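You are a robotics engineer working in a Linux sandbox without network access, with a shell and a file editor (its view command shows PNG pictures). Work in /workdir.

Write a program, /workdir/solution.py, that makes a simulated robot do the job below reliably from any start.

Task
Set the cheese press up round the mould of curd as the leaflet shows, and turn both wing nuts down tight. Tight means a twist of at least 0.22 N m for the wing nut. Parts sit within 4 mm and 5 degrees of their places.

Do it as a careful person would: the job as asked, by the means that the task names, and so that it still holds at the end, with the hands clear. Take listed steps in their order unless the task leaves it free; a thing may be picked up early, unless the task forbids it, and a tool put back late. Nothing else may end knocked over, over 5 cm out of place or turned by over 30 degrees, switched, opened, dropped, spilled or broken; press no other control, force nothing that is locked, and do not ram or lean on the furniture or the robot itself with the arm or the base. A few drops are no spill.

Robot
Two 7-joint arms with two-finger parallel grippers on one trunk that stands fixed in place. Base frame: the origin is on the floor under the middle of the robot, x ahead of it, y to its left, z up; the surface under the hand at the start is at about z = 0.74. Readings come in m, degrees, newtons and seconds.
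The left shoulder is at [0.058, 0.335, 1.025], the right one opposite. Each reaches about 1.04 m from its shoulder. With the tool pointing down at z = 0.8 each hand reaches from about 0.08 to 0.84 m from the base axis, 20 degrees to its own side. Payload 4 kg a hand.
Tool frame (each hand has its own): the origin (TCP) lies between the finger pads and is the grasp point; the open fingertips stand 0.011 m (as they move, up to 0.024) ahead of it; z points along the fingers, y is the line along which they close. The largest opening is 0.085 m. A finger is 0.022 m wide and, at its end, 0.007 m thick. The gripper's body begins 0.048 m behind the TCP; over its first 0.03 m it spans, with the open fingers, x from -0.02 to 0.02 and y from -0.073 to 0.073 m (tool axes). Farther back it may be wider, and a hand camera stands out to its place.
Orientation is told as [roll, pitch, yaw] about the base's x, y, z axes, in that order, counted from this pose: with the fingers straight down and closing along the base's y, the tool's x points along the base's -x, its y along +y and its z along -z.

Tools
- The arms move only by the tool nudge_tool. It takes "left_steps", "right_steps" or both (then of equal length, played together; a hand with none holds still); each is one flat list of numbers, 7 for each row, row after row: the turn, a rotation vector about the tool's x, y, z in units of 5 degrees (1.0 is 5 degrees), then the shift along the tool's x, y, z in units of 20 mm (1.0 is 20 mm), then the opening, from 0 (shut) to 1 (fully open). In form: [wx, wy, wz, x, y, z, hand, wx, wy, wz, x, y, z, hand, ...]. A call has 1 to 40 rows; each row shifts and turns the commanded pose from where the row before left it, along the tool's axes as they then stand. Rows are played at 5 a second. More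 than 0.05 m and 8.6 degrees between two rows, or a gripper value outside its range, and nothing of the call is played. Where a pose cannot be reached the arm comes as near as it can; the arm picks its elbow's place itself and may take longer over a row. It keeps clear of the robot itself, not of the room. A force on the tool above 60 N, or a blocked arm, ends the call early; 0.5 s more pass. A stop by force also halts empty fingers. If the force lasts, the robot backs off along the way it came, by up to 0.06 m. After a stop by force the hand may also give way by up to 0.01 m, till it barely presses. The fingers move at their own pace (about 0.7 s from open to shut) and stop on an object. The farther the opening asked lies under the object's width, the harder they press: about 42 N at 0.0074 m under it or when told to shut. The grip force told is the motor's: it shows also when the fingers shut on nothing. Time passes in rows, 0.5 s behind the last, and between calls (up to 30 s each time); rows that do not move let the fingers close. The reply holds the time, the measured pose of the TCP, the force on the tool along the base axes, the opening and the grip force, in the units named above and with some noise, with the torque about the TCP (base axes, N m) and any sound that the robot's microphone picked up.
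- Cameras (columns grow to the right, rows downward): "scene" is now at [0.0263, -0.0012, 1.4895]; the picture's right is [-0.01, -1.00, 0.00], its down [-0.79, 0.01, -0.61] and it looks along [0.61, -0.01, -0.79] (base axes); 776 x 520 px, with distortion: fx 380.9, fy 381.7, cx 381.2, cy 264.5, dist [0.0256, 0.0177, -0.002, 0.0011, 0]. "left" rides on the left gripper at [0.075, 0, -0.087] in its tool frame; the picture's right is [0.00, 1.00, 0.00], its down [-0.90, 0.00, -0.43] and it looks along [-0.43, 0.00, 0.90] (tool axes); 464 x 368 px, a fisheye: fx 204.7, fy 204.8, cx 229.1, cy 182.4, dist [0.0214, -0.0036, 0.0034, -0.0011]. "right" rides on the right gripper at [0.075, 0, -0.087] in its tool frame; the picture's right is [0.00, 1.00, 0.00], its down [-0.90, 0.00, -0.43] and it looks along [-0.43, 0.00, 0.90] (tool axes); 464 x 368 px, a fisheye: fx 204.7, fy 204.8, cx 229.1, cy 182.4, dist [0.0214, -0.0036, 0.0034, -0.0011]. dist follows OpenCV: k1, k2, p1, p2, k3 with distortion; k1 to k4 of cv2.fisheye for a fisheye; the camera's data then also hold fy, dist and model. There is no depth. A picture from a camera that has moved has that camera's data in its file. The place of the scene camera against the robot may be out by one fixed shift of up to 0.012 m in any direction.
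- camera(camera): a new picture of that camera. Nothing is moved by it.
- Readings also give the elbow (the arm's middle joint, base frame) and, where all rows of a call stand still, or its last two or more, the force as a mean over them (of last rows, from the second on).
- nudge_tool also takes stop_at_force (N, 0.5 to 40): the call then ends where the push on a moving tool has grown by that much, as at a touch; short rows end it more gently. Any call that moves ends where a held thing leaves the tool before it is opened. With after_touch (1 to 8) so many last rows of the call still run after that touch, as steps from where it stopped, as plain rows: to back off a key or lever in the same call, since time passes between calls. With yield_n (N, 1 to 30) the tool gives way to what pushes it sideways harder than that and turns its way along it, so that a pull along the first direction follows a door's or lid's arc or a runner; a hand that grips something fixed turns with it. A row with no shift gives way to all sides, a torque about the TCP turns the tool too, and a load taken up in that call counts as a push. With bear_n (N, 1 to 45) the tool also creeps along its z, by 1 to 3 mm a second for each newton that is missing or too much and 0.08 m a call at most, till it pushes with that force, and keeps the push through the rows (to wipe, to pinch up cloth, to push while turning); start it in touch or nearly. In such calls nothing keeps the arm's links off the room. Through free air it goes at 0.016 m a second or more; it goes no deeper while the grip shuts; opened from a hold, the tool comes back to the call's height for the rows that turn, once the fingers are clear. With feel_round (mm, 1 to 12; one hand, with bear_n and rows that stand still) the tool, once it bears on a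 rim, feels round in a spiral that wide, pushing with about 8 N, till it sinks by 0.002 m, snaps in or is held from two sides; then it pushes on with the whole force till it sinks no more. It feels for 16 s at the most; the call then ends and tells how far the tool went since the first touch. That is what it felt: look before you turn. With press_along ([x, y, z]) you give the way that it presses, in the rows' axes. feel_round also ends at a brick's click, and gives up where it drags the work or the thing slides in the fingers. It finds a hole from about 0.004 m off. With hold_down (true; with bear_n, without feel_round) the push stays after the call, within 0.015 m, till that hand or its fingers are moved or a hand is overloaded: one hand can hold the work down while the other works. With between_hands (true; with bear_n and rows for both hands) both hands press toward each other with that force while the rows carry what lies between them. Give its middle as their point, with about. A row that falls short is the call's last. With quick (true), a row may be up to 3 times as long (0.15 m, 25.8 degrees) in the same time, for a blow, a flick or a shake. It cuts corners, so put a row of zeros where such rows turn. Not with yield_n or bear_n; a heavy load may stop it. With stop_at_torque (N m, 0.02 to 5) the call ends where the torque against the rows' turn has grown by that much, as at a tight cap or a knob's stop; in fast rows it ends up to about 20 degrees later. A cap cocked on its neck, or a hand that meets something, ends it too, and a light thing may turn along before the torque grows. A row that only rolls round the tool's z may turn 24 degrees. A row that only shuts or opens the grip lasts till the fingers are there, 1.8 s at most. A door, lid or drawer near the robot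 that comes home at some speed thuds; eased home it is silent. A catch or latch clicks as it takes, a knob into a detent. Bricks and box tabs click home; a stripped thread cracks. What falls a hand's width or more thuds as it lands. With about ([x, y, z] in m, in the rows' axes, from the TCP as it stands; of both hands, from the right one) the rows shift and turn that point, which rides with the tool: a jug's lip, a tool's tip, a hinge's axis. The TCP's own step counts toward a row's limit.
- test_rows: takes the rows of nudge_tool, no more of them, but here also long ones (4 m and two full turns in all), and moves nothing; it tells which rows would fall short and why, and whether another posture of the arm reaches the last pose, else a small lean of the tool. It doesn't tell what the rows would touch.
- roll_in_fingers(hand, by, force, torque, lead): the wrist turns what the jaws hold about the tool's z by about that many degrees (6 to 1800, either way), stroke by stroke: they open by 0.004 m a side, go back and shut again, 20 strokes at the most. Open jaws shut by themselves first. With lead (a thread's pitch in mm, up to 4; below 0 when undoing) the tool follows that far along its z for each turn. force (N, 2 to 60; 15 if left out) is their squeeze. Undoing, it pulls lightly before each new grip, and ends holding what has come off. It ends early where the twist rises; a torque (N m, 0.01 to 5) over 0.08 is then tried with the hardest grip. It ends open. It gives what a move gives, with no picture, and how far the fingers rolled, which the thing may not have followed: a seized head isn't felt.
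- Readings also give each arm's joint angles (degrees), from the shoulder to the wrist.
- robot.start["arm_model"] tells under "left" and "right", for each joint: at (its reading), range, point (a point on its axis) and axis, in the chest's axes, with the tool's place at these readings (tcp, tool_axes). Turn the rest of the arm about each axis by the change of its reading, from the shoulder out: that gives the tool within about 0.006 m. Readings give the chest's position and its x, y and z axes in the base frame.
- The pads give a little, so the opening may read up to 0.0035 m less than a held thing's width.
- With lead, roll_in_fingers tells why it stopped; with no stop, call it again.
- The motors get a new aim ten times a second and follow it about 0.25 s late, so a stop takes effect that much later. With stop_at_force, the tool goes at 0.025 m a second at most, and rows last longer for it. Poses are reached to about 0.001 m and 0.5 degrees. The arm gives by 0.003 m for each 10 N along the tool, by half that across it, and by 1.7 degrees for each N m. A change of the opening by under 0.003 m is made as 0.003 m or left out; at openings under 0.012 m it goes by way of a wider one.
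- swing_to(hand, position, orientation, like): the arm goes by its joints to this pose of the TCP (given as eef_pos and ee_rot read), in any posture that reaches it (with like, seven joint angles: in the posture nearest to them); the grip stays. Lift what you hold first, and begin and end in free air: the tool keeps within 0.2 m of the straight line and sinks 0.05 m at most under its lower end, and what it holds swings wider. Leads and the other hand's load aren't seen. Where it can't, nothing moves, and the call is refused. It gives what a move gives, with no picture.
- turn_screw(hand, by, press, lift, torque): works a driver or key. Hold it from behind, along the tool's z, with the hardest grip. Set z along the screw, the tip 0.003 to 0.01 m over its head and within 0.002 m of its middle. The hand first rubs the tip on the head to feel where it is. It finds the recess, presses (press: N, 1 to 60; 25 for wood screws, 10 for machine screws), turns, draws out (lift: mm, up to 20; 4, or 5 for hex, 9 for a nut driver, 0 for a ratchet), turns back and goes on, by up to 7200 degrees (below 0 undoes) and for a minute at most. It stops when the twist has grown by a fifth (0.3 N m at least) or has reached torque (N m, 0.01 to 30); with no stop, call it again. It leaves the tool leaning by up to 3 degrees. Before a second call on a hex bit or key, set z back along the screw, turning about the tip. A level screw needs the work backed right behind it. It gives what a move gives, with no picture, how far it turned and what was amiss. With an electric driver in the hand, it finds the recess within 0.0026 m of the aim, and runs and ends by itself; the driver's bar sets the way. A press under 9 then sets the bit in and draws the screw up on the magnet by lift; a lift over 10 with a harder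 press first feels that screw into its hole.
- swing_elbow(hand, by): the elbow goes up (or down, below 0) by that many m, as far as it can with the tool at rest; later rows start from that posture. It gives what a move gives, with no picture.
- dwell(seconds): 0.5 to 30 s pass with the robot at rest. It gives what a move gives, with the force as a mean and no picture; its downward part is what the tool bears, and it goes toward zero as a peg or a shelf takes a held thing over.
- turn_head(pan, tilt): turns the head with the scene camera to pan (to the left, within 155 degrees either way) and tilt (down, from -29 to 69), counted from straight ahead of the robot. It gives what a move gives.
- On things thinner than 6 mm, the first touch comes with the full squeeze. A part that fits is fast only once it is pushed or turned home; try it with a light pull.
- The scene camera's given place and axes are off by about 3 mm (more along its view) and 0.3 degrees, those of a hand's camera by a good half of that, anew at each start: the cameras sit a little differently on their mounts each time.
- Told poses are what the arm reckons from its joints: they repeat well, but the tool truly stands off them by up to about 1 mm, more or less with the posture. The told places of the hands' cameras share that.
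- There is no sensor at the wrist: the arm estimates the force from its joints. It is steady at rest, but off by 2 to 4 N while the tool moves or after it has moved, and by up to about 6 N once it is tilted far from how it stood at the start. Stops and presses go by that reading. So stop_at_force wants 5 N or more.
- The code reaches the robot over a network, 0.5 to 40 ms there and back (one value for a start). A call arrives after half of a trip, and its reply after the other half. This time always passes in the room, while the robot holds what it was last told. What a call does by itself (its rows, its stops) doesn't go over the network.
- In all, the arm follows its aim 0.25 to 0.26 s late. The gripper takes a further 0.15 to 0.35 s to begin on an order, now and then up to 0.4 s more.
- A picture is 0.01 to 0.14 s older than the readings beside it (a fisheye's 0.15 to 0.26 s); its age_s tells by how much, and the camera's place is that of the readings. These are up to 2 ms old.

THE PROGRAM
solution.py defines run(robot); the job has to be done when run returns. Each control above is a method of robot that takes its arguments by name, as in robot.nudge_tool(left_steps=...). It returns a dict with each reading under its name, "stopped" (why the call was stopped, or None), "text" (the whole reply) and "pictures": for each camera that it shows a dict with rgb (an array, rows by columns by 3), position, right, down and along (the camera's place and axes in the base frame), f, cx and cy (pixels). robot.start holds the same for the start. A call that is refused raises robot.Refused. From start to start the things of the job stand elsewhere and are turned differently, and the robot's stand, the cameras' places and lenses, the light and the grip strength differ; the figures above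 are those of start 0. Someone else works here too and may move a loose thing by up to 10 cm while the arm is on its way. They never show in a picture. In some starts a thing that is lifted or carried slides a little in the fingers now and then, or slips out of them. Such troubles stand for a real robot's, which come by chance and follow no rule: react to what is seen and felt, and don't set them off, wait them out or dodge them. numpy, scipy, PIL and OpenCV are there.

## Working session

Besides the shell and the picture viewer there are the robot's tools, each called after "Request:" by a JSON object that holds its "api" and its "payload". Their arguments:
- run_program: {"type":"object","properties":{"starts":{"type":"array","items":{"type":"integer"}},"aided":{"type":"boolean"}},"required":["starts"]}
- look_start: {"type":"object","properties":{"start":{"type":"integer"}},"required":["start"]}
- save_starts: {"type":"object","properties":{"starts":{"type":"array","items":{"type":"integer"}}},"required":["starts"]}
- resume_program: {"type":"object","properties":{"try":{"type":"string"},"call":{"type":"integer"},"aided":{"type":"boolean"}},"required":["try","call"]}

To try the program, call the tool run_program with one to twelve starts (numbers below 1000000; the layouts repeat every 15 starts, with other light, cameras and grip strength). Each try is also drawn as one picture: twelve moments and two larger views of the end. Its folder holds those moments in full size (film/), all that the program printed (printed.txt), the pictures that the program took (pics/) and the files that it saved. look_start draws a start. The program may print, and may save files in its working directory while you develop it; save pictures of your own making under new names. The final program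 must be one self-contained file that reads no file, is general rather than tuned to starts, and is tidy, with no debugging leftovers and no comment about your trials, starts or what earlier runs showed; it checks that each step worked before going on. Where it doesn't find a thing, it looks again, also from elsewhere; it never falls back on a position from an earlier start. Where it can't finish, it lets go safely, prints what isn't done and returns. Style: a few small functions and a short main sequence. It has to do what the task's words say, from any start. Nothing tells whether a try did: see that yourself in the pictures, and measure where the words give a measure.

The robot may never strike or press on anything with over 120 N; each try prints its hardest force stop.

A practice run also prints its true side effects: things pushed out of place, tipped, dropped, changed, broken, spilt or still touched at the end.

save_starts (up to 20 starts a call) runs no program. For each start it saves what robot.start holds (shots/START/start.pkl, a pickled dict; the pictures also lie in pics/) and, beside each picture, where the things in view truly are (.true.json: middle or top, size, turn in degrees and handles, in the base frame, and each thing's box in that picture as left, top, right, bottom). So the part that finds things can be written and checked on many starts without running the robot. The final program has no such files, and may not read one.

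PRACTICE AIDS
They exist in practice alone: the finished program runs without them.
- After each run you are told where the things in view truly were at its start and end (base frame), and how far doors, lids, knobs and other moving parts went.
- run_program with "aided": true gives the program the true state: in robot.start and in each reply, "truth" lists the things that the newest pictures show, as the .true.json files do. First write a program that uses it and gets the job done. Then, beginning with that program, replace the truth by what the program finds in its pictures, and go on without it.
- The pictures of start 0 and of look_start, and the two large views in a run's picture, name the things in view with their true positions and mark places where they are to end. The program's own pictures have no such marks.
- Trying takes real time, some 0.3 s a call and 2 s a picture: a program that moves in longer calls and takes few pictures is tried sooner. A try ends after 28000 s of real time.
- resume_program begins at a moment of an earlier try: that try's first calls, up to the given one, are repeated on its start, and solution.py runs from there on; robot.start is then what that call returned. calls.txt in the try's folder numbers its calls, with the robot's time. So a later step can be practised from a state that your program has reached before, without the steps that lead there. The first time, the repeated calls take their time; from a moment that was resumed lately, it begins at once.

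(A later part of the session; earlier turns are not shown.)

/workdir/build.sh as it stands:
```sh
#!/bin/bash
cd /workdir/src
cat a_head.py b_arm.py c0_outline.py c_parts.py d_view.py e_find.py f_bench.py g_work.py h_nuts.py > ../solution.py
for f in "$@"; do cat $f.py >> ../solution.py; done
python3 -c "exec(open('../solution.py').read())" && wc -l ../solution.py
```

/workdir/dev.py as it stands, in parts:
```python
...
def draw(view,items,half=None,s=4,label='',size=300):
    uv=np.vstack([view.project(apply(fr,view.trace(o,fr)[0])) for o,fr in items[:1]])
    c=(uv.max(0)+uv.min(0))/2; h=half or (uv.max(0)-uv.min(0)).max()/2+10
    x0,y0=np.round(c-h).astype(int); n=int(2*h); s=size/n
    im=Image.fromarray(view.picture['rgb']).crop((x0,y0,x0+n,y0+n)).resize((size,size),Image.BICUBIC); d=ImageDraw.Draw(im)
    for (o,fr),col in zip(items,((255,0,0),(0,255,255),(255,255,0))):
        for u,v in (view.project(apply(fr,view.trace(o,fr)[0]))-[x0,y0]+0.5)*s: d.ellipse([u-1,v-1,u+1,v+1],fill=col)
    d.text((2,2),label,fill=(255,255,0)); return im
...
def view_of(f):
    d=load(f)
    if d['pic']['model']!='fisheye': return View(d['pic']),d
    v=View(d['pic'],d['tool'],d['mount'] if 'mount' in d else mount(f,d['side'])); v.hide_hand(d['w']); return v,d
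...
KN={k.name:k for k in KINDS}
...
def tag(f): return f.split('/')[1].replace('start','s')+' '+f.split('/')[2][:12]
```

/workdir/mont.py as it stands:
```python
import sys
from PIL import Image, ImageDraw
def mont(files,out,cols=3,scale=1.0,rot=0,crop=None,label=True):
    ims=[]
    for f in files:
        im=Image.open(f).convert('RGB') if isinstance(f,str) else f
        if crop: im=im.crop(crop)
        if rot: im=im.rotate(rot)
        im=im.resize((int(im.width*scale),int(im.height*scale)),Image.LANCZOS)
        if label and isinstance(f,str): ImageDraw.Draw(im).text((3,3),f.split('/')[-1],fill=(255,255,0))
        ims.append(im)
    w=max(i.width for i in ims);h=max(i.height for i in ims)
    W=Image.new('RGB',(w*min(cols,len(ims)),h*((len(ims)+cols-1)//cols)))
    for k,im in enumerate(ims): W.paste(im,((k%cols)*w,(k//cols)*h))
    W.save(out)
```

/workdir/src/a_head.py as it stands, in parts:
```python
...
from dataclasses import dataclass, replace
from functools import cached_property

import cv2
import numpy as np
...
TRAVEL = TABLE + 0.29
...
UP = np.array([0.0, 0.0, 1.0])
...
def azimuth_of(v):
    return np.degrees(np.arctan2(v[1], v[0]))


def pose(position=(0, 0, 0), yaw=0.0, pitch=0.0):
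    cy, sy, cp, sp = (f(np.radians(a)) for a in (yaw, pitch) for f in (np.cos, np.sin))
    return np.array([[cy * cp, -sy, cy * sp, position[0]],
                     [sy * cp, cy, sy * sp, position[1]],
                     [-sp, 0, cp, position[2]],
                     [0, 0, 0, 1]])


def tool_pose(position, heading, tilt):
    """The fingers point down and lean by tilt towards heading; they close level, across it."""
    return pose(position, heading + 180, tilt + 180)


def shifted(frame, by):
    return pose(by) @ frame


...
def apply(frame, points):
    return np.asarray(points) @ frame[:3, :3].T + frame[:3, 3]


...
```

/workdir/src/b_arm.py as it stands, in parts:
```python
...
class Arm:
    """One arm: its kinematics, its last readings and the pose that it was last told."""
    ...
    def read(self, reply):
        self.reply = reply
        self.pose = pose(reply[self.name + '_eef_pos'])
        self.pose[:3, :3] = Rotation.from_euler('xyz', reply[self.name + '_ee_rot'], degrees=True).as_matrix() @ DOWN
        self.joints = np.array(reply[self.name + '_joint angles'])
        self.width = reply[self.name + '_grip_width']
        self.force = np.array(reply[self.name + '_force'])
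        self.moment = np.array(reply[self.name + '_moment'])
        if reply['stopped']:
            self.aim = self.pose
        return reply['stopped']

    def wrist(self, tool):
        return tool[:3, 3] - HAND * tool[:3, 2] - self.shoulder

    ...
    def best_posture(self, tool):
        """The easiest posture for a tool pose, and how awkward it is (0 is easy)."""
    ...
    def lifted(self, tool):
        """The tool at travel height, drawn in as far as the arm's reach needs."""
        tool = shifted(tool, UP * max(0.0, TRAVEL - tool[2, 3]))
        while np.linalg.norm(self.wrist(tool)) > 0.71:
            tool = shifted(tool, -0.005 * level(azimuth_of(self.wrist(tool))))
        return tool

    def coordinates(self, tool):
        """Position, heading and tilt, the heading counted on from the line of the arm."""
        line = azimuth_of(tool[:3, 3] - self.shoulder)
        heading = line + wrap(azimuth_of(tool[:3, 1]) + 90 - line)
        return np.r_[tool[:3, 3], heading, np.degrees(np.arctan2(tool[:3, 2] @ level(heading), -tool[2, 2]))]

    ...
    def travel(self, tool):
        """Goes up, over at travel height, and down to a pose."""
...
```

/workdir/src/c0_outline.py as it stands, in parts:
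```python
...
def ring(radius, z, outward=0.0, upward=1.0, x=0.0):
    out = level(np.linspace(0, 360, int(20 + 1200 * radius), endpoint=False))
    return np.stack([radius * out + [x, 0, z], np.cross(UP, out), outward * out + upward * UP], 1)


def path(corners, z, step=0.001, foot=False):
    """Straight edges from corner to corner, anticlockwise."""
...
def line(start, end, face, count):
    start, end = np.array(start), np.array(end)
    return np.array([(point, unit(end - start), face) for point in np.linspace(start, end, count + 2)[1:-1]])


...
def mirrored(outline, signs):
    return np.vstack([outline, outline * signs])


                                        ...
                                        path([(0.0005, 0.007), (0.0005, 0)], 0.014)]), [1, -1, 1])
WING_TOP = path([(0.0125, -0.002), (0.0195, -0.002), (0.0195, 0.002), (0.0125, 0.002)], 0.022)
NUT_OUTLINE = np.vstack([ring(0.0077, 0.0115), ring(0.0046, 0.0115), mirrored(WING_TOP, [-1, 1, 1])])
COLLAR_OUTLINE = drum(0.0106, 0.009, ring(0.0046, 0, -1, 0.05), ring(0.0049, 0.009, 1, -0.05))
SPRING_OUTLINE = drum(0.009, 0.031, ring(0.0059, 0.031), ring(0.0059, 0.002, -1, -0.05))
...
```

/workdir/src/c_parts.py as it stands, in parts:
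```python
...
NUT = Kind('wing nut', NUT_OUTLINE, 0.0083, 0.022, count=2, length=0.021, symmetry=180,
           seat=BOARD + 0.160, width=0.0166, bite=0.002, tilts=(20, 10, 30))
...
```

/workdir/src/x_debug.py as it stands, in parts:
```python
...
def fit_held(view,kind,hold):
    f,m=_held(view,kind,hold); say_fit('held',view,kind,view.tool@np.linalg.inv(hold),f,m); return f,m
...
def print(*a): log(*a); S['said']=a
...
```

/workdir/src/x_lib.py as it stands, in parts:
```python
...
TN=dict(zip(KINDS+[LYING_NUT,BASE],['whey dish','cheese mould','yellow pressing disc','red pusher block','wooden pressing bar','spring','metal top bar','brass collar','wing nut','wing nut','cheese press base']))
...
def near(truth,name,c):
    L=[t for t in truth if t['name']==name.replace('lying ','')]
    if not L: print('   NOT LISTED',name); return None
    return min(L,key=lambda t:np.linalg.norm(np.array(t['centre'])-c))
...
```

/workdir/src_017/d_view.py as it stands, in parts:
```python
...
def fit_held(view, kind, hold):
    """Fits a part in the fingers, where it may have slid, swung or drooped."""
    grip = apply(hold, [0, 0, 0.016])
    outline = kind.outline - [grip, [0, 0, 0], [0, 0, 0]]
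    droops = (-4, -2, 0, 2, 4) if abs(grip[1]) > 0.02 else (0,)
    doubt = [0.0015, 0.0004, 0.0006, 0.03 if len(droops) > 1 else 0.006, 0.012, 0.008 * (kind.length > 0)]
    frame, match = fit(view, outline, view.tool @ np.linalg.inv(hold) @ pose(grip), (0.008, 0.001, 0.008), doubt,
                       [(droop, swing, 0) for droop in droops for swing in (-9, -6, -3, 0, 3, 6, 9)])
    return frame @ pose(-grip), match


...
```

```bash
cd /workdir; for s in 3; do echo "=== $s"; awk '/PLACED wing/{n++} n>=1' runs/020_start$s/log.txt | cut -c1-150 | head -50; done; echo === 2;  awk '/PLACED wing/{n++} n>=1' runs/020_start2/log.txt | cut -c1-170 | head -45
```

```text
=== 3
1047 PLACED wing nut [ 87.2  -0.1 190. ]
1054    v58 find press base  0.41 [0.601 0.002] err [-9.3  2.   0. ] truetilt 0 yaw -0.6
1069    v60 find press base  0.47 [0.61  0.001] 
1069    v60 find wing nut lying 0.52 [0.61  0.342] 
1081    v61 find wing nut lying 0.65 [0.604 0.347] err [1.7 2.1 0.3] truetilt 123
1081 plan wing nut left cost 4 from [0.61 0.36] h 49 tilt -38 to [0.6  0.33] h 75 tilt 52
1097    lower pick_up short -0.4 F [-2.2  0.5  0.6] w 0.0624 xy [617.4 361.1]
1103 Trying again: the fingers missed the wing nut.
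1110    v62 find wing nut lying 0.65 [0.603 0.346] err [0.3 1.7 0.3] truetilt 123
1110 plan wing nut left cost 4 from [0.61 0.35] h 51 tilt -38 to [0.6  0.33] h 75 tilt 52
1125    lower pick_up short -0.0 F [-2.   1.3  0. ] w 0.062 xy [610.7 355. ]
1131 Trying again: the fingers missed the wing nut.
1138    v63 find wing nut lying 0.74 [0.588 0.332] err [0.4 0.6 0.3] truetilt 90
1145    v64 find wing nut lying 0.82 [0.589 0.331] err [0.9 0.3 0.3] truetilt 90
1145 plan wing nut left cost 4 from [0.6  0.33] h -18 tilt -30 to [0.58 0.31] h 75 tilt 60
1165    lower pick_up short -1.4 F [0.5 0.  2.7] w 0.0616 xy [618.2 332.6]
1172 Trying again: the fingers missed the wing nut.
1182    v65 find wing nut lying 0.85 [0.588 0.332] err [0.3 0.2 0.3] truetilt 90
1182 plan wing nut left cost 4 from [0.6  0.33] h -17 tilt -30 to [0.58 0.31] h 75 tilt 60
1200    lower pick_up short 0.0 F [ 0.  -0.5  0.3] w 0.0624 xy [619.9 332.6]
1206 Trying again: the fingers missed the wing nut.
1216    v66 find wing nut lying 0.80 [0.589 0.332] err [0.6 0.5 0.3] truetilt 90
1216 plan wing nut left cost 4 from [0.6  0.33] h -18 tilt -30 to [0.58 0.32] h 75 tilt 60
1234    lower pick_up short -0.3 F [-1.5  0.2 -0.6] w 0.0628 xy [616.5 332.7]
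1241 Trying again: the fingers missed the wing nut.
1252    v67 find wing nut lying 0.56 [0.581 0.353] err [ 0.4 -0.1  0.3] truetilt 90
1259    v68 find wing nut lying 0.87 [0.581 0.354] err [-0.3  0.9  0.3] truetilt 90
1259 plan wing nut left cost 4 from [0.59 0.36] h 24 tilt -30 to [0.58 0.34] h 75 tilt 60
1274    lower pick_up short 0.3 F [-0.7  0.4 -0.1] w 0.062 xy [600.2 364.4]
1280 Trying again: the fingers missed the wing nut.
1289    v69 find wing nut lying 0.67 [0.567 0.364] err [ 0.7 -0.4  0.3] truetilt 90
1296    v70 find wing nut lying 0.88 [0.567 0.364] err [0.5 0.5 0.3] truetilt 90
1296 plan wing nut left cost 4 from [0.57 0.37] h 22 tilt -30 to [0.56 0.35] h 75 tilt 60
1312    lower pick_up short -0.4 F [-2.1  1.5  0.5] w 0.062 xy [585.2 374.3]
1317 Trying again: the fingers missed the wing nut.
1326    v71 find wing nut lying 0.68 [0.553 0.375] err [-0.1  1.7  0.3] truetilt 90
1334    v72 find wing nut lying 0.92 [0.554 0.374] err [0.5 1.1 0.3] truetilt 90
1334 plan wing nut left cost 4 from [0.56 0.38] h 51 tilt -38 to [0.55 0.36] h 75 tilt 52
1362    lower pick_up short -0.3 F [-2.3 -0.7 -1.8] w 0.0616 xy [560.3 381.7]
1370 Trying again: the fingers missed the wing nut.
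1394    v73 find wing nut lying 0.74 [0.55  0.354] err [0.2 0.3 0.3] truetilt 90
1403    v74 find wing nut lying 0.87 [0.551 0.355] err [0.6 0.7 0.3] truetilt 90
1403 plan wing nut left cost 4 from [0.56 0.36] h 18 tilt -30 to [0.55 0.34] h 75 tilt 60
1418    lower pick_up short 0.1 F [ 0.4 -0.7  0.2] w 0.0624 xy [571.6 363.8]
1420 STOP stopped in row 1 (left hand): the held thing left the tool; the commanded pose is now the measured one
1424 Trying again: the fingers missed the wing nut.
1433    v75 find wing nut lying 0.85 [0.54  0.365] err [-0.1  0.6  0.3] truetilt 90
1442    v76 find wing nut lying 0.86 [0.54  0.365] err [-0.4  0.9  0.3] truetilt 90
1442 plan wing nut left cost 4 from [0.55 0.37] h 13 tilt -30 to [0.53 0.35] h 75 tilt 60
1460    lower pick_up short -1.1 F [-1.3  1.6  0.1] w 0.062 xy [559.1 371.1]
=== 2
738 PLACED wing nut [ 87.7  -0.3 190. ]
757    v54 find wing nut lying 0.80 [ 0.618 -0.518] err [-0.2  1.5  0.3] truetilt 90
757 plan wing nut right cost 2 from [ 0.62 -0.5 ] h -92 tilt 52 to [ 0.63 -0.5 ] h 60 tilt -38
770    lower pick_up short -1.0 F [ 1.3 -0.3 -1.1] w 0.0626 xy [ 618.  -503.4]
795    lower set_down short 2.6 F [-0.7 -0.9  4.6] w 0.0421 xy [ 625.8 -504.7]
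800 plan wing nut right cost 0 from [ 0.62 -0.52] h -30 tilt 10 to [ 0.61 -0.14] h 90 tilt 10
809    v55 find wing nut  0.89 [ 0.617 -0.516] err [-1.5  1.6  0. ] truetilt 0 yaw -0.7
815    lower pick_up short 0.0 F [1.3 0.3 0.9] w 0.0364 xy [ 616.5 -515.4]
826    v56 held wing nut m 0.25 vis 0.99 moved [-0.3  0.1  0. ] tilt 0.1 err [-1.  -1.  -0.1] truetilt 0 yaw -5.1
826    v56 sight_base press base m 0.75 vis 0.86 moved [-1.9 -0.4  0. ] tilt 0.0 err [-2.5 -0.7 -0. ] truetilt 0 yaw -0.1
826    v56 tip rod m 0.67 vis 1.00 moved [ 0.9 -0.5  0. ] tilt 0.0 err [-1.7 -1.2]
829    v57 held wing nut m 0.29 vis 0.98 moved [-0.1  5.3 -0.1] tilt 0.1 err [-0.7  4.3 -0.8] truetilt 0 yaw -5.2
829    v57 sight_base press base m 0.75 vis 0.85 moved [ 0.1 -0.1  0. ] tilt 0.0 err [-2.3 -0.8 -0. ] truetilt 0 yaw -0.2
829    v57 tip rod m 0.64 vis 1.00 moved [ 1.1 -0.3  0. ] tilt 0.0 err [-1.5 -1.1]
837    lower work_in short 4.3 F [ 2.2 -0.5  1.3] w 0.0169 xy [ 607.6 -146.9]
846    feel [ 0.2  1.7 -5.7]  it sank and bears again, or is held from two sides; the commanded pose is now t
846    lower work_in short -0.3 F [ 1.4 -2.2 -1.2] w 0.0155 xy [ 607.6 -145.1]
852    v58 inspect wing nut m 0.34 vis 1.00 moved [ 0.3 -2.4  0. ] tilt 0.0 err [-1.2  0.7 -1. ] truetilt 22 yaw -24.5
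852    v58 sight_base press base m 0.75 vis 0.87 moved [-0.2 -0.1  0. ] tilt 0.0 err [-2.6 -1.  -0. ] truetilt 0 yaw -0.2
852 PLACED wing nut [-90.3  -0.6 190. ]
852 turn left lean 0
866    v59 sight_base press base m 0.80 vis 0.50 moved [3.6 0.5 0. ] tilt 0.0 err [ 1.1 -0.4 -0. ] truetilt 0 yaw -0.1
871    lower turn_nut short -0.3 F [-1.9 -0.9  1.6] w 0.0551 xy [610.6  36.3]
876    stroke True False 219 F [-3.9 -1.7  0.6] nut [0.609, 0.037, 0.94] 78.0 hand -138
890    stroke True False 219 F [-3.8 -0.6 -0.2] nut [0.609, 0.037, 0.939] -100.0 hand -138
903    stroke True False 219 F [-2.4 -1.6  2.5] nut [0.609, 0.037, 0.939] 79.0 hand -138
916    stroke True False 219 F [-2.8 -2.1 -0.4] nut [0.609, 0.037, 0.938] -103.0 hand -138
930    stroke True False 219 F [-1.1 -0.5 -0.4] nut [0.609, 0.037, 0.938] 75.0 hand -138
944    stroke True False 219 F [-1.9 -1.8  1.1] nut [0.609, 0.037, 0.937] -101.0 hand -138
957    stroke True False 219 F [-3.6 -1.5 -0.8] nut [0.609, 0.037, 0.936] 78.0 hand -138
970    stroke True False 219 F [-3.  -1.7  0.4] nut [0.609, 0.037, 0.936] -103.0 hand -138
983    stroke True False 219 F [-2.6 -1.1  1.3] nut [0.609, 0.037, 0.935] 78.0 hand -138
994    stroke True False 219 F [-2.9 -1.5  0.1] nut [0.609, 0.037, 0.934] -104.0 hand -138
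997 turned True 1784
997 turn right lean 0
1014    v60 sight_base press base m 0.76 vis 0.49 moved [-2.5  0.5  0. ] tilt 0.0 err [-1.4  0.1 -0. ] truetilt 0 yaw -0.1
1021    lower turn_nut short -1.0 F [ 0.8 -0.7  0.7] w 0.0551 xy [ 607.2 -138.8]
1026    stroke True False 219 F [ 0.7 -1.4 -0.5] nut [0.609, 0.037, 0.934] -104.0 hand -90
1039    stroke True False 219 F [ 1.2 -1.  -0.1] nut [0.609, 0.037, 0.934] -104.0 hand -90
1052    stroke True False 219 F [ 0.6 -1.5 -0.5] nut [0.609, 0.037, 0.934] -104.0 hand -90
1065    stroke True False 219 F [ 0.4  0.  -0.4] nut [0.609, 0.037, 0.934] -104.0 hand -90
1078    stroke True False 219 F [ 1.2 -1.8 -0.6] nut [0.609, 0.037, 0.934] -104.0 hand -90
1091    stroke True False 219 F [ 0.4 -1.9 -1.3] nut [0.609, 0.037, 0.934] -104.0 hand -90
1104    stroke True False 219 F [ 0.9 -1.4 -0.7] nut [0.609, 0.037, 0.934] -104.0 hand -90
1117    stroke True False 219 F [ 1.  -0.5 -1.3] nut [0.609, 0.037, 0.934] -104.0 hand -90
```

```bash
cd /workdir; awk '$2>=655 && $2<=682' runs/020_start38/calls.txt | cut -c1-160; cat > src/x_test.py <<'E'
mount_error_of=lambda *a: None
_read=Arm.read
def read(self,reply):
    r=_read(self,reply)
    if hasattr(self,'aim'):
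        extra=[l for l in reply['text'].split('\n') if not l.startswith(('left_','right_','chest','head','time'))]
        print(reply['time_s'],'pos err',np.round((self.pose-self.aim)[:3,3]*1000,1),'rot err',np.round(Rotation.from_matrix(self.aim[:3,:3].T@self.pose[:3,:3]).as_rotvec(degrees=True),1),'j',np.round(self.joints),extra)
    return r
Arm.read=read
_swing=Arm.swing
def swing(self,tool,joints):
    print('swing',np.round(self.coordinates(tool),3),np.round(joints)); _swing(self,tool,joints)
Arm.swing=swing
def run(robot):
    robot.start.setdefault('pictures',{}); robot.start['pictures'].setdefault('left',None)
    a=Arm(robot,'left'); a.opening=0.062
    a.travel(tool_pose([0.54,0.34,0.82],17,-38))
E
./build.sh x_lib x_test
```

```text
374 656.9 s nudge_tool
375 658.0 s dwell
376 658.1 s camera
377 660.2 s nudge_tool
378 661.7 s nudge_tool
379 665.1 s swing_to
380 666.9 s nudge_tool
381 669.2 s nudge_tool
382 670.6 s nudge_tool
383 674.8 s nudge_tool
384 676.3 s nudge_tool
385 677.9 s nudge_tool
386 679.0 s nudge_tool
387 680.7 s nudge_tool
1268 ../solution.py
```

Request:
{"api": "resume_program", "payload": {"try": "020_start38", "call": 375}}

```text
start 38: the program ran to its end; ended at 669 s after 7 calls; force stops 0; side effects: none; picture: runs/021_start38/film.png
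truly, at the start (base frame, m): whey dish middle [0.637, 0.15, 0.75], turned -1.0 degrees; cheese mould middle [0.746, -0.195, 0.77], turned -2.0 degrees; yellow pressing disc middle [0.477, 0.149, 0.755], turned -40.0 degrees; red pusher block middle [0.495, -0.309, 0.758], turned 8.0 degrees; wooden pressing bar middle [0.364, 0.114, 0.749], turned -89.0 degrees; metal top bar middle [0.357, -0.224, 0.745], turned 90.0 degrees; spring middle [0.542, 0.245, 0.756], turned 175.0 degrees; brass collar middle [0.681, 0.269, 0.744], turned 23.0 degrees; spring middle [0.417, -0.308, 0.756], turned -98.0 degrees; brass collar middle [0.658, -0.421, 0.744], turned -70.0 degrees; wing nut middle [0.527, 0.335, 0.748], turned 108.0 degrees; wing nut middle [0.824, -0.419, 0.748], turned -138.0 degrees; cheese press base middle [0.56, -0.1, 0.838], turned -90.0 degrees
truly, at the end (base frame, m): whey dish middle [0.56, -0.1, 0.78], turned -150.0 degrees; cheese mould middle [0.56, -0.099, 0.804], turned 89.0 degrees; yellow pressing disc middle [0.56, -0.101, 0.823], turned 66.0 degrees; red pusher block middle [0.559, -0.1, 0.836], turned 9.0 degrees; wooden pressing bar middle [0.559, -0.1, 0.863], turned -90.0 degrees; metal top bar middle [0.56, -0.101, 0.909], turned -90.0 degrees; spring middle [0.56, -0.189, 0.888], turned 22.0 degrees; brass collar middle [0.56, -0.188, 0.918], turned -114.0 degrees; spring middle [0.56, -0.012, 0.888], turned 90.0 degrees; brass collar middle [0.56, -0.013, 0.918], turned 91.0 degrees; wing nut middle [0.527, 0.335, 0.748], turned 108.0 degrees; wing nut middle [0.824, -0.419, 0.748], turned -138.0 degrees; leaflet middle [0.869, 0.201, 0.873], turned -96.0 degrees
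659.2 pos err [0.1 0.9 0.7] rot err [ 0.  -0.1 -0.1] j [  21.   29.    5.  110.   35.   40. -103.] ["left joints allow a turn about the tool's z of: [310.0, -160.0]"]
660.7 pos err [1.  1.1 0.6] rot err [ 0.2 -0.3 -0.3] j [ 18.  17.   2.  95.  26.  64. -87.] ["left joints allow a turn about the tool's z of: [280.0, -90.0]"]
swing [ 0.522  0.327  1.03  49.068  9.475] [  6.  18.   0.  88.   8.  68. -58.]
662.9 pos err [ 0.1  0.3 -0.1] rot err [-0.3  0.  -0.1] j [  4.  18.  -1.  89.   9.  68. -58.] []
swing [ 0.527  0.331  1.03  38.379 -6.35 ] [ -2.  27.  -0.  75.  -4.  83. -36.]
664.8 pos err [-0.7  0.5  0.2] rot err [0.1 0.1 0.1] j [ -2.  26.   1.  76.  -4.  83. -35.] []
swing [  0.535   0.34    1.03   17.    -38.   ] [ -8.  56. -11.  32.  -2. 129. -19.]
666.6 pos err [-2.3 -1.4 -1.2] rot err [-2.1  6.9 -4.3] j [-12.  49. -16.  44.   1. 117. -24.] ['left hand out of reach, approached as far as the arm can: row 5 (row 5: joint 6 at its end (1 is at the shoulder); short by 0.002 m and 8.0 degrees)', "left joints allow a turn about the tool's z of: [200.0, -160.0]"]
668.9 pos err [19.1 11.1  0.8] rot err [-1.9  6.8 -4.3] j [-12.  63. -13.  54.   3.  94. -20.] ["left joints allow a turn about the tool's z of: [220.0, -180.0]"]
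```

```bash
cd /workdir; python3 - <<'E'
def sub(f,a,b,n=1):
    s=open('src/'+f).read(); assert s.count(a)>=1,(f,a); open('src/'+f,'w').write(s.replace(a,b) if n==0 else s.replace(a,b,n))
sub('b_arm.py',"        if reply['stopped']:\n","        if reply['stopped'] or 'out of reach' in reply['text']:\n")
sub('b_arm.py','''        """The tool at travel height, drawn in as far as the arm's reach needs."""
        tool = shifted(tool, UP * max(0.0, TRAVEL - tool[2, 3]))
        while np.linalg.norm(self.wrist(tool)) > 0.71:
''','''        """The tool at travel height, set upright and drawn in as far as the wrist and the arm's reach need."""
        tool = shifted(tool, UP * max(0.0, TRAVEL - tool[2, 3]))
        while abs(tool[2, 0]) > 0.1 and self.best_posture(tool)[0][5] > 108:
            tool = tool @ pose(pitch=-3 * np.sign(tool[2, 0]))
        while np.linalg.norm(self.wrist(tool)) > 0.71:
''')
E
cat > w5.py <<'E'
exec(open('dev.py').read())
import sys
ims=[]; E=[]
for f in sum([sorted(glob.glob(g)) for g in sys.argv[1].split(',')],[]):
    v,d=view_of(f); kind=KN[d['kind']]
    held,m=fit_held(v,kind,d['hold']); c=apply(held,[0,0,kind.height/2])
    t=near(d['truth'],TN[kind],c); prior=d['tool']@np.linalg.inv(d['hold'])
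    if not t or np.linalg.norm(c-t['centre'])>0.02: continue
    e=(c-t['centre'])@prior[:3,:3]*1000; dy=(azimuth_of(held[:,0])-t['yaw']+90)%180-90; E.append([*e,dy,m])
    if len(sys.argv)>2: print(tag(f),f'm {m:.2f} err',e.round(1),f'yaw {dy:.1f} tilt',t['tilt'],'moved',((held-prior)[:3,3]@prior[:3,:3]*1000).round(1))
    ims.append(draw(v,[(kind.outline,held)],half=48,label=f'{tag(f)[4:12]} {m:.2f}',size=230))
E=np.array(E); print(len(E),E.mean(0).round(2),E.std(0).round(2),abs(E).max(0).round(1),E[:,-1].min())
mont(ims[:40],'pics/a.png',8)
E
python3 w5.py 'runs/020*/*nut_sight*' 1; grep -h "inspect wing" runs/020*/log.txt | awk '{printf "%s ",$7}'
```

```text
020_s12 v053_nut_sig m 0.53 err [ 0.9 -0.8  0.1] yaw -1.2 tilt 0 moved [-1.3  0.  -0. ]
020_s12 v054_nut_sig m 0.49 err [ 2.1 -0.8  1.5] yaw -1.2 tilt 0 moved [-1.  -0.3  0.2]
020_s2 v051_nut_sig m 0.54 err [0.4 0.5 0.3] yaw 0.0 tilt 1 moved [0.8 0.2 0.2]
020_s2 v052_nut_sig m 0.52 err [-0.4  0.1  0.5] yaw -0.3 tilt 1 moved [0.8 0.1 0. ]
020_s2 v056_nut_sig m 0.25 err [-1.   1.  -0.1] yaw -5.1 tilt 0 moved [0.1 0.3 0. ]
020_s2 v057_nut_sig m 0.29 err [ 4.3  0.7 -0.8] yaw -5.2 tilt 0 moved [ 5.3  0.1 -0.1]
020_s3 v056_nut_sig m 0.36 err [-0.5 -0.3  0.2] yaw -0.8 tilt 0 moved [-0.7  0.1  0.1]
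020_s3 v057_nut_sig m 0.38 err [-0.5  0.   0.4] yaw -0.7 tilt 0 moved [-0.9  0.5  0.1]
020_s34 v048_nut_sig m 0.36 err [-0.1  0.5  0.4] yaw 9.8 tilt 0 moved [-0.1  0.1 -0.1]
020_s34 v049_nut_sig m 0.37 err [-0.2  0.4 -0.2] yaw 9.7 tilt 0 moved [ 0.   0.1 -0.1]
020_s34 v053_nut_sig m 0.47 err [ 0.1  0.2 -1. ] yaw 0.6 tilt 0 moved [ 0.7 -0.2 -0.1]
020_s34 v054_nut_sig m 0.44 err [-0.   0.3 -1.1] yaw 0.1 tilt 0 moved [ 0.2 -0.2 -0.2]
020_s36 v057_nut_sig m 0.26 err [ 1.3 -0.   0.3] yaw -5.0 tilt 0 moved [-0.3 -0.3  0.1]
020_s36 v058_nut_sig m 0.31 err [ 1.3  0.3 -0. ] yaw -5.1 tilt 0 moved [-0.8 -0.3 -0.1]
020_s36 v062_nut_sig m 0.39 err [ 0.7 -0.4 -0.1] yaw -0.8 tilt 0 moved [ 0.5  0.  -0.2]
020_s36 v063_nut_sig m 0.42 err [ 0.7 -0.2 -0.1] yaw -0.4 tilt 0 moved [ 0.5  0.4 -0.2]
020_s40 v047_nut_sig m 0.54 err [-0.2 -0.  -0.5] yaw 1.0 tilt 1 moved [1.4 0.2 0. ]
020_s40 v048_nut_sig m 0.55 err [-0.3 -0.3 -0.2] yaw 0.8 tilt 1 moved [ 1.3 -0.1 -0. ]
020_s40 v052_nut_sig m 0.37 err [1.6 0.6 0.1] yaw 0.2 tilt 0 moved [ 0.5  0.2 -0.1]
020_s40 v053_nut_sig m 0.32 err [ 1.1 -0.2  0.3] yaw -0.1 tilt 0 moved [-0.2 -0.1  0. ]
020_s41 v049_nut_sig m 0.40 err [0.3 0.7 1.6] yaw -0.9 tilt 0 moved [-1.   0.   0.3]
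020_s41 v050_nut_sig m 0.37 err [0.8 0.6 0.8] yaw -1.0 tilt 1 moved [-0.8  0.1  0.2]
020_s41 v054_nut_sig m 0.43 err [-0.6 -0.1  0.6] yaw 0.4 tilt 0 moved [ 1.4  0.3 -0.3]
020_s41 v055_nut_sig m 0.45 err [-1.   0.2  0.2] yaw -0.0 tilt 0 moved [ 1.4  0.3 -0.2]
020_s43 v045_nut_sig m 0.37 err [ 0.4 -0.3  1.2] yaw -0.5 tilt 1 moved [-1.  -0.4  0.2]
020_s43 v046_nut_sig m 0.35 err [-1.1 -0.7  1. ] yaw 0.1 tilt 1 moved [-2.  -0.9  0.2]
020_s43 v050_nut_sig m 0.68 err [ 0.9 -0.5  0.1] yaw -0.6 tilt 0 moved [ 1.5 -0.1 -0.1]
020_s43 v051_nut_sig m 0.58 err [ 0.4 -0.5 -0.2] yaw -0.6 tilt 0 moved [ 1.2 -0.1 -0.1]
020_s44 v049_nut_sig m 0.63 err [-0.3 -0.   0.5] yaw -0.7 tilt 0 moved [ 0.9 -0.4  0.1]
020_s44 v050_nut_sig m 0.56 err [0.3 0.2 0.7] yaw -0.8 tilt 0 moved [ 0.5 -0.4  0.2]
020_s44 v054_nut_sig m 0.54 err [ 0.3  0.4 -0.4] yaw 0.9 tilt 0 moved [ 2.   0.3 -0.1]
020_s44 v055_nut_sig m 0.53 err [ 0.2 -0.2  0.2] yaw 1.2 tilt 0 moved [ 1.4  0.3 -0.1]
020_s5 v051_nut_sig m 0.55 err [-0.2 -1.1  0.5] yaw -0.9 tilt 0 moved [2.  0.6 0.2]
020_s5 v052_nut_sig m 0.51 err [-0.3 -0.6  0.5] yaw -1.7 tilt 0 moved [2.1 0.8 0.1]
020_s5 v068_nut_sig m 0.51 err [-0.  -0.7  1.3] yaw 1.7 tilt 0 moved [0.4 0.2 0.1]
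020_s5 v069_nut_sig m 0.52 err [ 0.9 -0.4  0.6] yaw 1.5 tilt 0 moved [ 0.5  0.2 -0. ]
020_s9 v045_nut_sig m 0.44 err [-1.8 -1.2 -0.8] yaw 1.8 tilt 0 moved [-0.2 -0.9 -0.1]
020_s9 v046_nut_sig m 0.45 err [-1.  -0.4  0. ] yaw 1.7 tilt 0 moved [-0.5 -0.7  0.1]
020_s9 v050_nut_sig m 0.41 err [-0.8 -0.3 -0.5] yaw 0.1 tilt 0 moved [ 0.4 -0.3 -0. ]
020_s9 v051_nut_sig m 0.44 err [-0.   0.1  0. ] yaw 0.0 tilt 0 moved [ 0.3 -0.1  0. ]
40 [ 0.21 -0.07  0.2  -0.05  0.45] [1.02 0.51 0.62 2.84 0.1 ] [4.3 1.2 1.6 9.8 0.7] 0.25233298540115356
0.59 0.59 0.34 0.65 0.53 0.57 0.57 0.57 0.61 0.67 0.61 0.60 0.64 0.62 0.51 0.57 0.46 0.35 0.64 0.63 
```

View /workdir/pics/a.png

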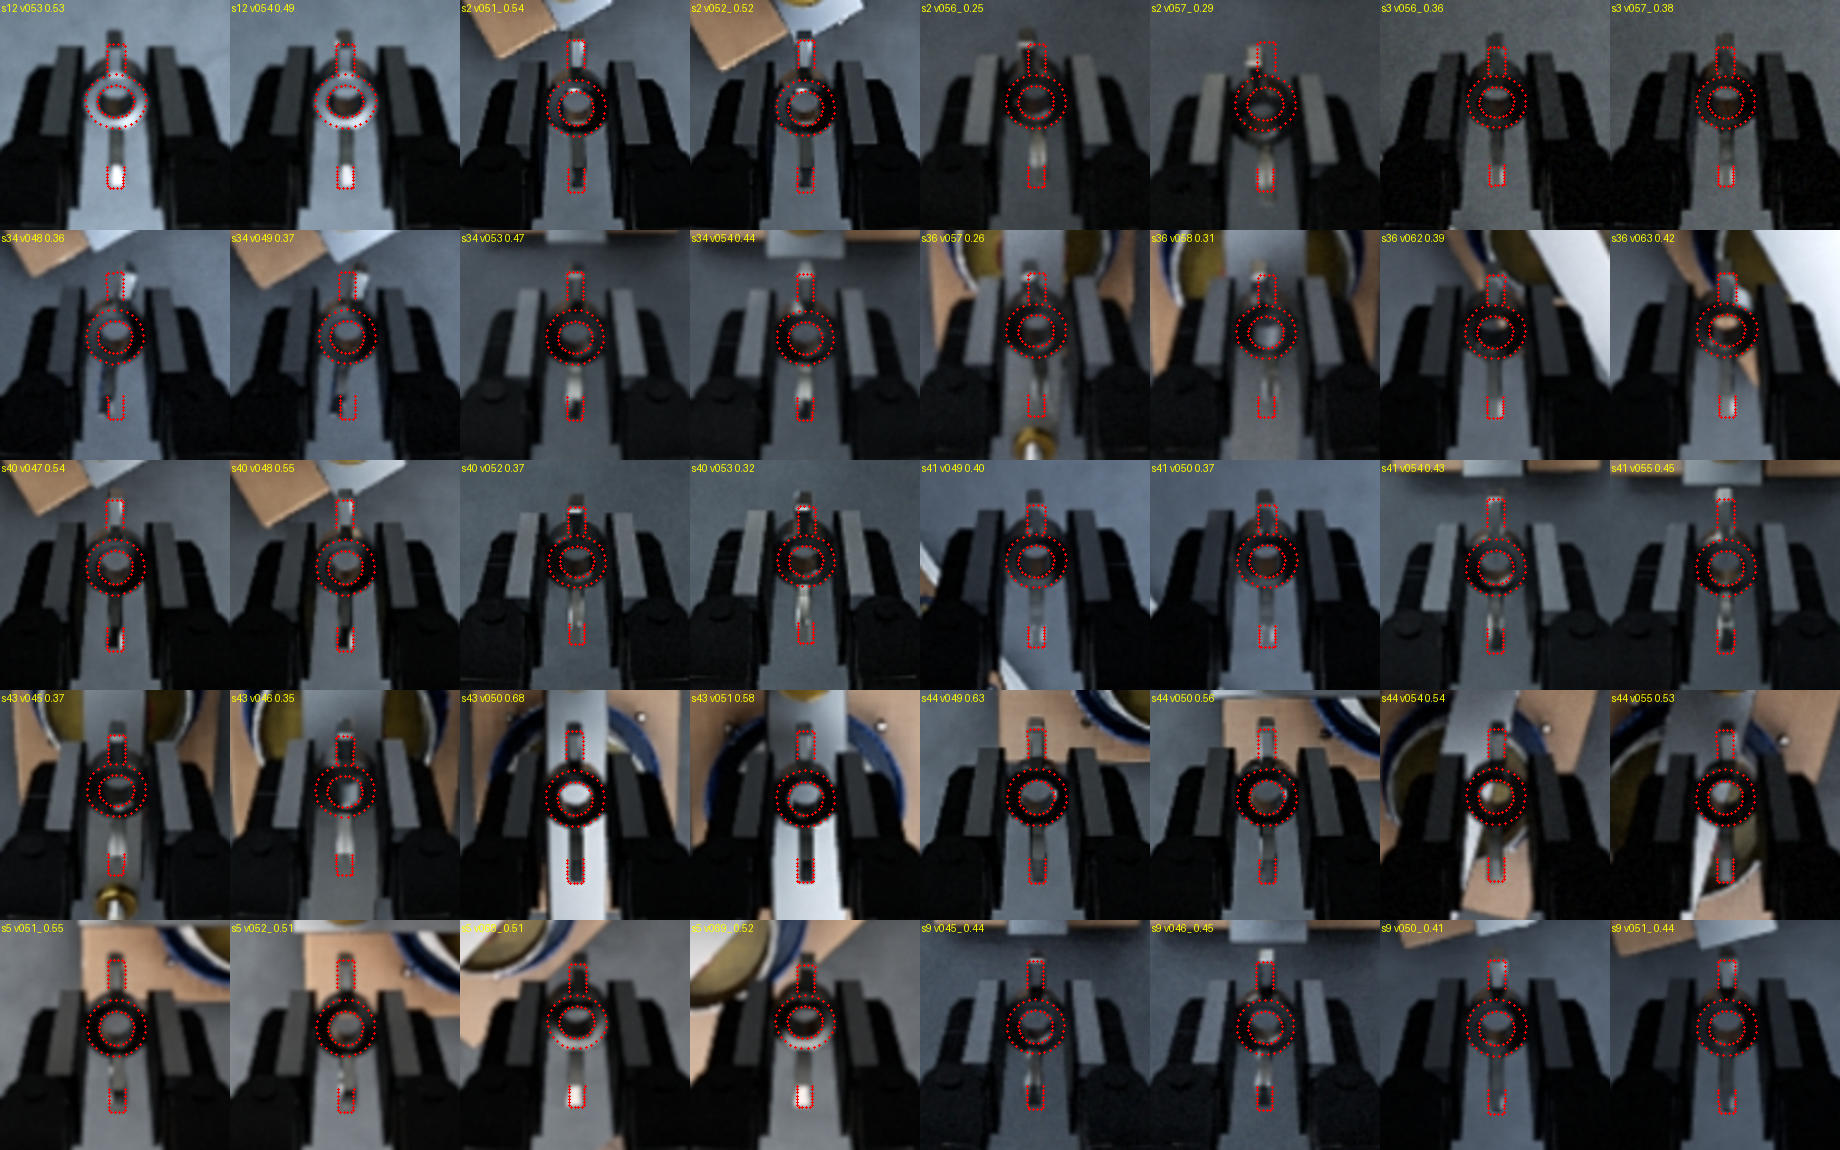

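```bash
cd /workdir; python3 - <<'E'
def sub(f,a,b,n=1):
    s=open('src/'+f).read(); assert s.count(a)>=1,(f,a); open('src/'+f,'w').write(s.replace(a,b) if n==0 else s.replace(a,b,n))
sub('c0_outline.py','''WING_TOP = path([(0.0125, -0.002), (0.0195, -0.002), (0.0195, 0.002), (0.0125, 0.002)], 0.022)
NUT_OUTLINE = np.vstack([ring(0.0077, 0.0115), ring(0.0046, 0.0115), mirrored(WING_TOP, [-1, 1, 1])])
''','''WING_EDGES = np.vstack([line((0.0083, 0.0018, 0.0125), (0.0125, 0.0018, 0.022), (-1, 0, 0.45), 6),
                        line((0.0125, 0.0018, 0.022), (0.019, 0.0018, 0.022), UP, 7),
                        line((0.019, 0.0018, 0.022), (0.0205, 0.0018, 0.015), (1, 0, 0.2), 3),
                        line((0.019, 0, 0.022), (0.019, 0.0018, 0.022), UP, 2)])
NUT_OUTLINE = np.vstack([ring(0.0077, 0.0115), ring(0.0046, 0.0115), ring(0.0044, 0, -1, 0.05),
                         mirrored(mirrored(WING_EDGES, [1, -1, 1]), [-1, 1, 1])])
''')
sub('d_view.py','''    doubt = [0.0015, 0.0004, 0.0006, 0.03 if len(droops) > 1 else 0.006, 0.012, 0.008 * (kind.length > 0)]
''','''    yaws = (-10, -5, 0, 5, 10) if kind is NUT else (0,)
    doubt = [0.0015, 0.0004, 0.0006, 0.006 * len(droops), 0.012, 0.008 * len(yaws) * (kind.length > 0)]
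''')
sub('d_view.py','''[(droop, swing, 0) for droop in droops for swing in (-9, -6, -3, 0, 3, 6, 9)])''','''list(product(droops, (-9, -6, -3, 0, 3, 6, 9), yaws)))''')
sub('a_head.py','from functools import cached_property\n','from functools import cached_property\nfrom itertools import product\n')
E
time python3 w5.py 'runs/020*/*nut_sight*' 1 | cut -c1-110
```

```text
020_s12 v053_nut_sig m 0.54 err [ 0.8 -0.8  0.1] yaw -0.5 tilt 0 moved [-1.4  0.   0. ]
020_s12 v054_nut_sig m 0.52 err [ 2.  -0.8  1.5] yaw -0.4 tilt 0 moved [-1.1 -0.3  0.1]
020_s2 v051_nut_sig m 0.56 err [0.5 0.2 0.1] yaw 1.1 tilt 1 moved [ 1.  -0.2 -0. ]
020_s2 v052_nut_sig m 0.59 err [-0.   0.2  0.5] yaw 1.0 tilt 1 moved [1.2 0.1 0. ]
020_s2 v056_nut_sig m 0.38 err [-1.2  1.4 -0.2] yaw -2.0 tilt 0 moved [-0.1  0.7 -0. ]
020_s2 v057_nut_sig m 0.35 err [-0.9  1.5 -0.7] yaw -2.2 tilt 0 moved [ 0.3  0.9 -0.1]
020_s3 v056_nut_sig m 0.41 err [-0.6 -0.1  0.4] yaw 0.7 tilt 0 moved [-0.9  0.2  0.2]
020_s3 v057_nut_sig m 0.39 err [-0.6 -0.1  0.4] yaw 0.8 tilt 0 moved [-1.   0.4  0.2]
020_s34 v048_nut_sig m 0.51 err [0.3 0.5 0.5] yaw -1.4 tilt 0 moved [0.2 0.  0.1]
020_s34 v049_nut_sig m 0.50 err [ 0.1  0.3 -0.1] yaw -0.5 tilt 0 moved [ 0.3 -0.  -0. ]
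020_s34 v053_nut_sig m 0.47 err [-0.3  0.3 -1. ] yaw -0.5 tilt 0 moved [ 0.3 -0.2 -0.1]
020_s34 v054_nut_sig m 0.49 err [-0.2  0.3 -0.9] yaw -0.6 tilt 0 moved [ 0.1 -0.1 -0.1]
020_s36 v057_nut_sig m 0.33 err [0.9 0.3 0.3] yaw -1.6 tilt 0 moved [-0.6  0.   0.1]
020_s36 v058_nut_sig m 0.34 err [1.3 0.8 0. ] yaw -0.6 tilt 0 moved [-0.7  0.2  0. ]
020_s36 v062_nut_sig m 0.39 err [ 0.8 -0.4  0. ] yaw -0.4 tilt 0 moved [ 0.5  0.  -0. ]
020_s36 v063_nut_sig m 0.43 err [ 0.9 -0.3  0.1] yaw 0.4 tilt 0 moved [0.6 0.3 0. ]
020_s40 v047_nut_sig m 0.52 err [-0.2 -0.1 -0.6] yaw 0.7 tilt 1 moved [ 1.5  0.1 -0.1]
020_s40 v048_nut_sig m 0.56 err [-0.3 -0.3 -0.3] yaw 0.8 tilt 1 moved [ 1.5 -0.1 -0.2]
020_s40 v052_nut_sig m 0.36 err [0.7 0.6 0.1] yaw 1.2 tilt 0 moved [-0.3  0.1  0. ]
020_s40 v053_nut_sig m 0.36 err [0.8 0.  0.3] yaw 0.5 tilt 0 moved [-0.5  0.1  0. ]
020_s41 v049_nut_sig m 0.38 err [-0.2  0.9  1.5] yaw 0.1 tilt 0 moved [-1.4  0.2  0.1]
020_s41 v050_nut_sig m 0.40 err [0.4 1.2 0.7] yaw -0.3 tilt 1 moved [-1.2  0.6  0.1]
020_s41 v054_nut_sig m 0.43 err [-0.6 -0.1  0.5] yaw 1.5 tilt 0 moved [ 1.5  0.3 -0.4]
020_s41 v055_nut_sig m 0.46 err [-1.   0.2  0.1] yaw 1.5 tilt 0 moved [ 1.4  0.3 -0.3]
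020_s43 v045_nut_sig m 0.34 err [ 0.1 -0.1  1.3] yaw -1.1 tilt 1 moved [-1.3 -0.3  0.2]
020_s43 v046_nut_sig m 0.38 err [-1.1 -0.5  0.9] yaw -0.7 tilt 1 moved [-1.9 -0.6  0.1]
020_s43 v050_nut_sig m 0.72 err [ 0.7 -0.5  0.1] yaw 0.1 tilt 0 moved [ 1.3 -0.1 -0.1]
020_s43 v051_nut_sig m 0.62 err [ 0.2 -0.4 -0.2] yaw 0.3 tilt 0 moved [ 0.9 -0.1 -0.1]
020_s44 v049_nut_sig m 0.58 err [-0.1 -0.1  0.7] yaw -1.4 tilt 0 moved [ 1.1 -0.5  0.3]
020_s44 v050_nut_sig m 0.50 err [ 0.3 -0.1  0.7] yaw -0.1 tilt 0 moved [ 0.5 -0.6  0.2]
020_s44 v054_nut_sig m 0.54 err [-0.4  0.2 -0.3] yaw 1.5 tilt 0 moved [1.3 0.1 0. ]
020_s44 v055_nut_sig m 0.53 err [-0.1 -0.5  0.2] yaw 1.0 tilt 0 moved [ 1.  0. -0.]
020_s5 v051_nut_sig m 0.58 err [-0.8 -1.4  0.3] yaw 0.7 tilt 0 moved [1.5 0.3 0. ]
020_s5 v052_nut_sig m 0.52 err [-0.9 -1.2  0.4] yaw -0.3 tilt 0 moved [ 1.6  0.3 -0.1]
020_s5 v068_nut_sig m 0.53 err [-0.2 -0.6  1.3] yaw 0.0 tilt 0 moved [0.3 0.3 0.1]
020_s5 v069_nut_sig m 0.54 err [ 0.6 -0.3  0.6] yaw 0.1 tilt 0 moved [ 0.3  0.4 -0.1]
020_s9 v045_nut_sig m 0.50 err [-1.7 -1.1 -0.9] yaw 2.1 tilt 0 moved [-0.1 -0.9 -0.2]
020_s9 v046_nut_sig m 0.52 err [-0.6 -0.2 -0. ] yaw 1.2 tilt 0 moved [-0.1 -0.5  0. ]
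020_s9 v050_nut_sig m 0.50 err [-0.7 -0.4 -0.3] yaw -1.7 tilt 0 moved [ 0.6 -0.5  0.1]
020_s9 v051_nut_sig m 0.51 err [ 0.  -0.   0.1] yaw -1.4 tilt 0 moved [ 0.4 -0.2  0.1]
40 [-0.03 -0.04  0.2  -0.01  0.48] [0.74 0.63 0.6  1.05 0.09] [2.  1.5 1.5 2.2 0.7] 0.3324481248855591
real	0m13.164s
user	0m13.339s
sys	0m1.288s
```

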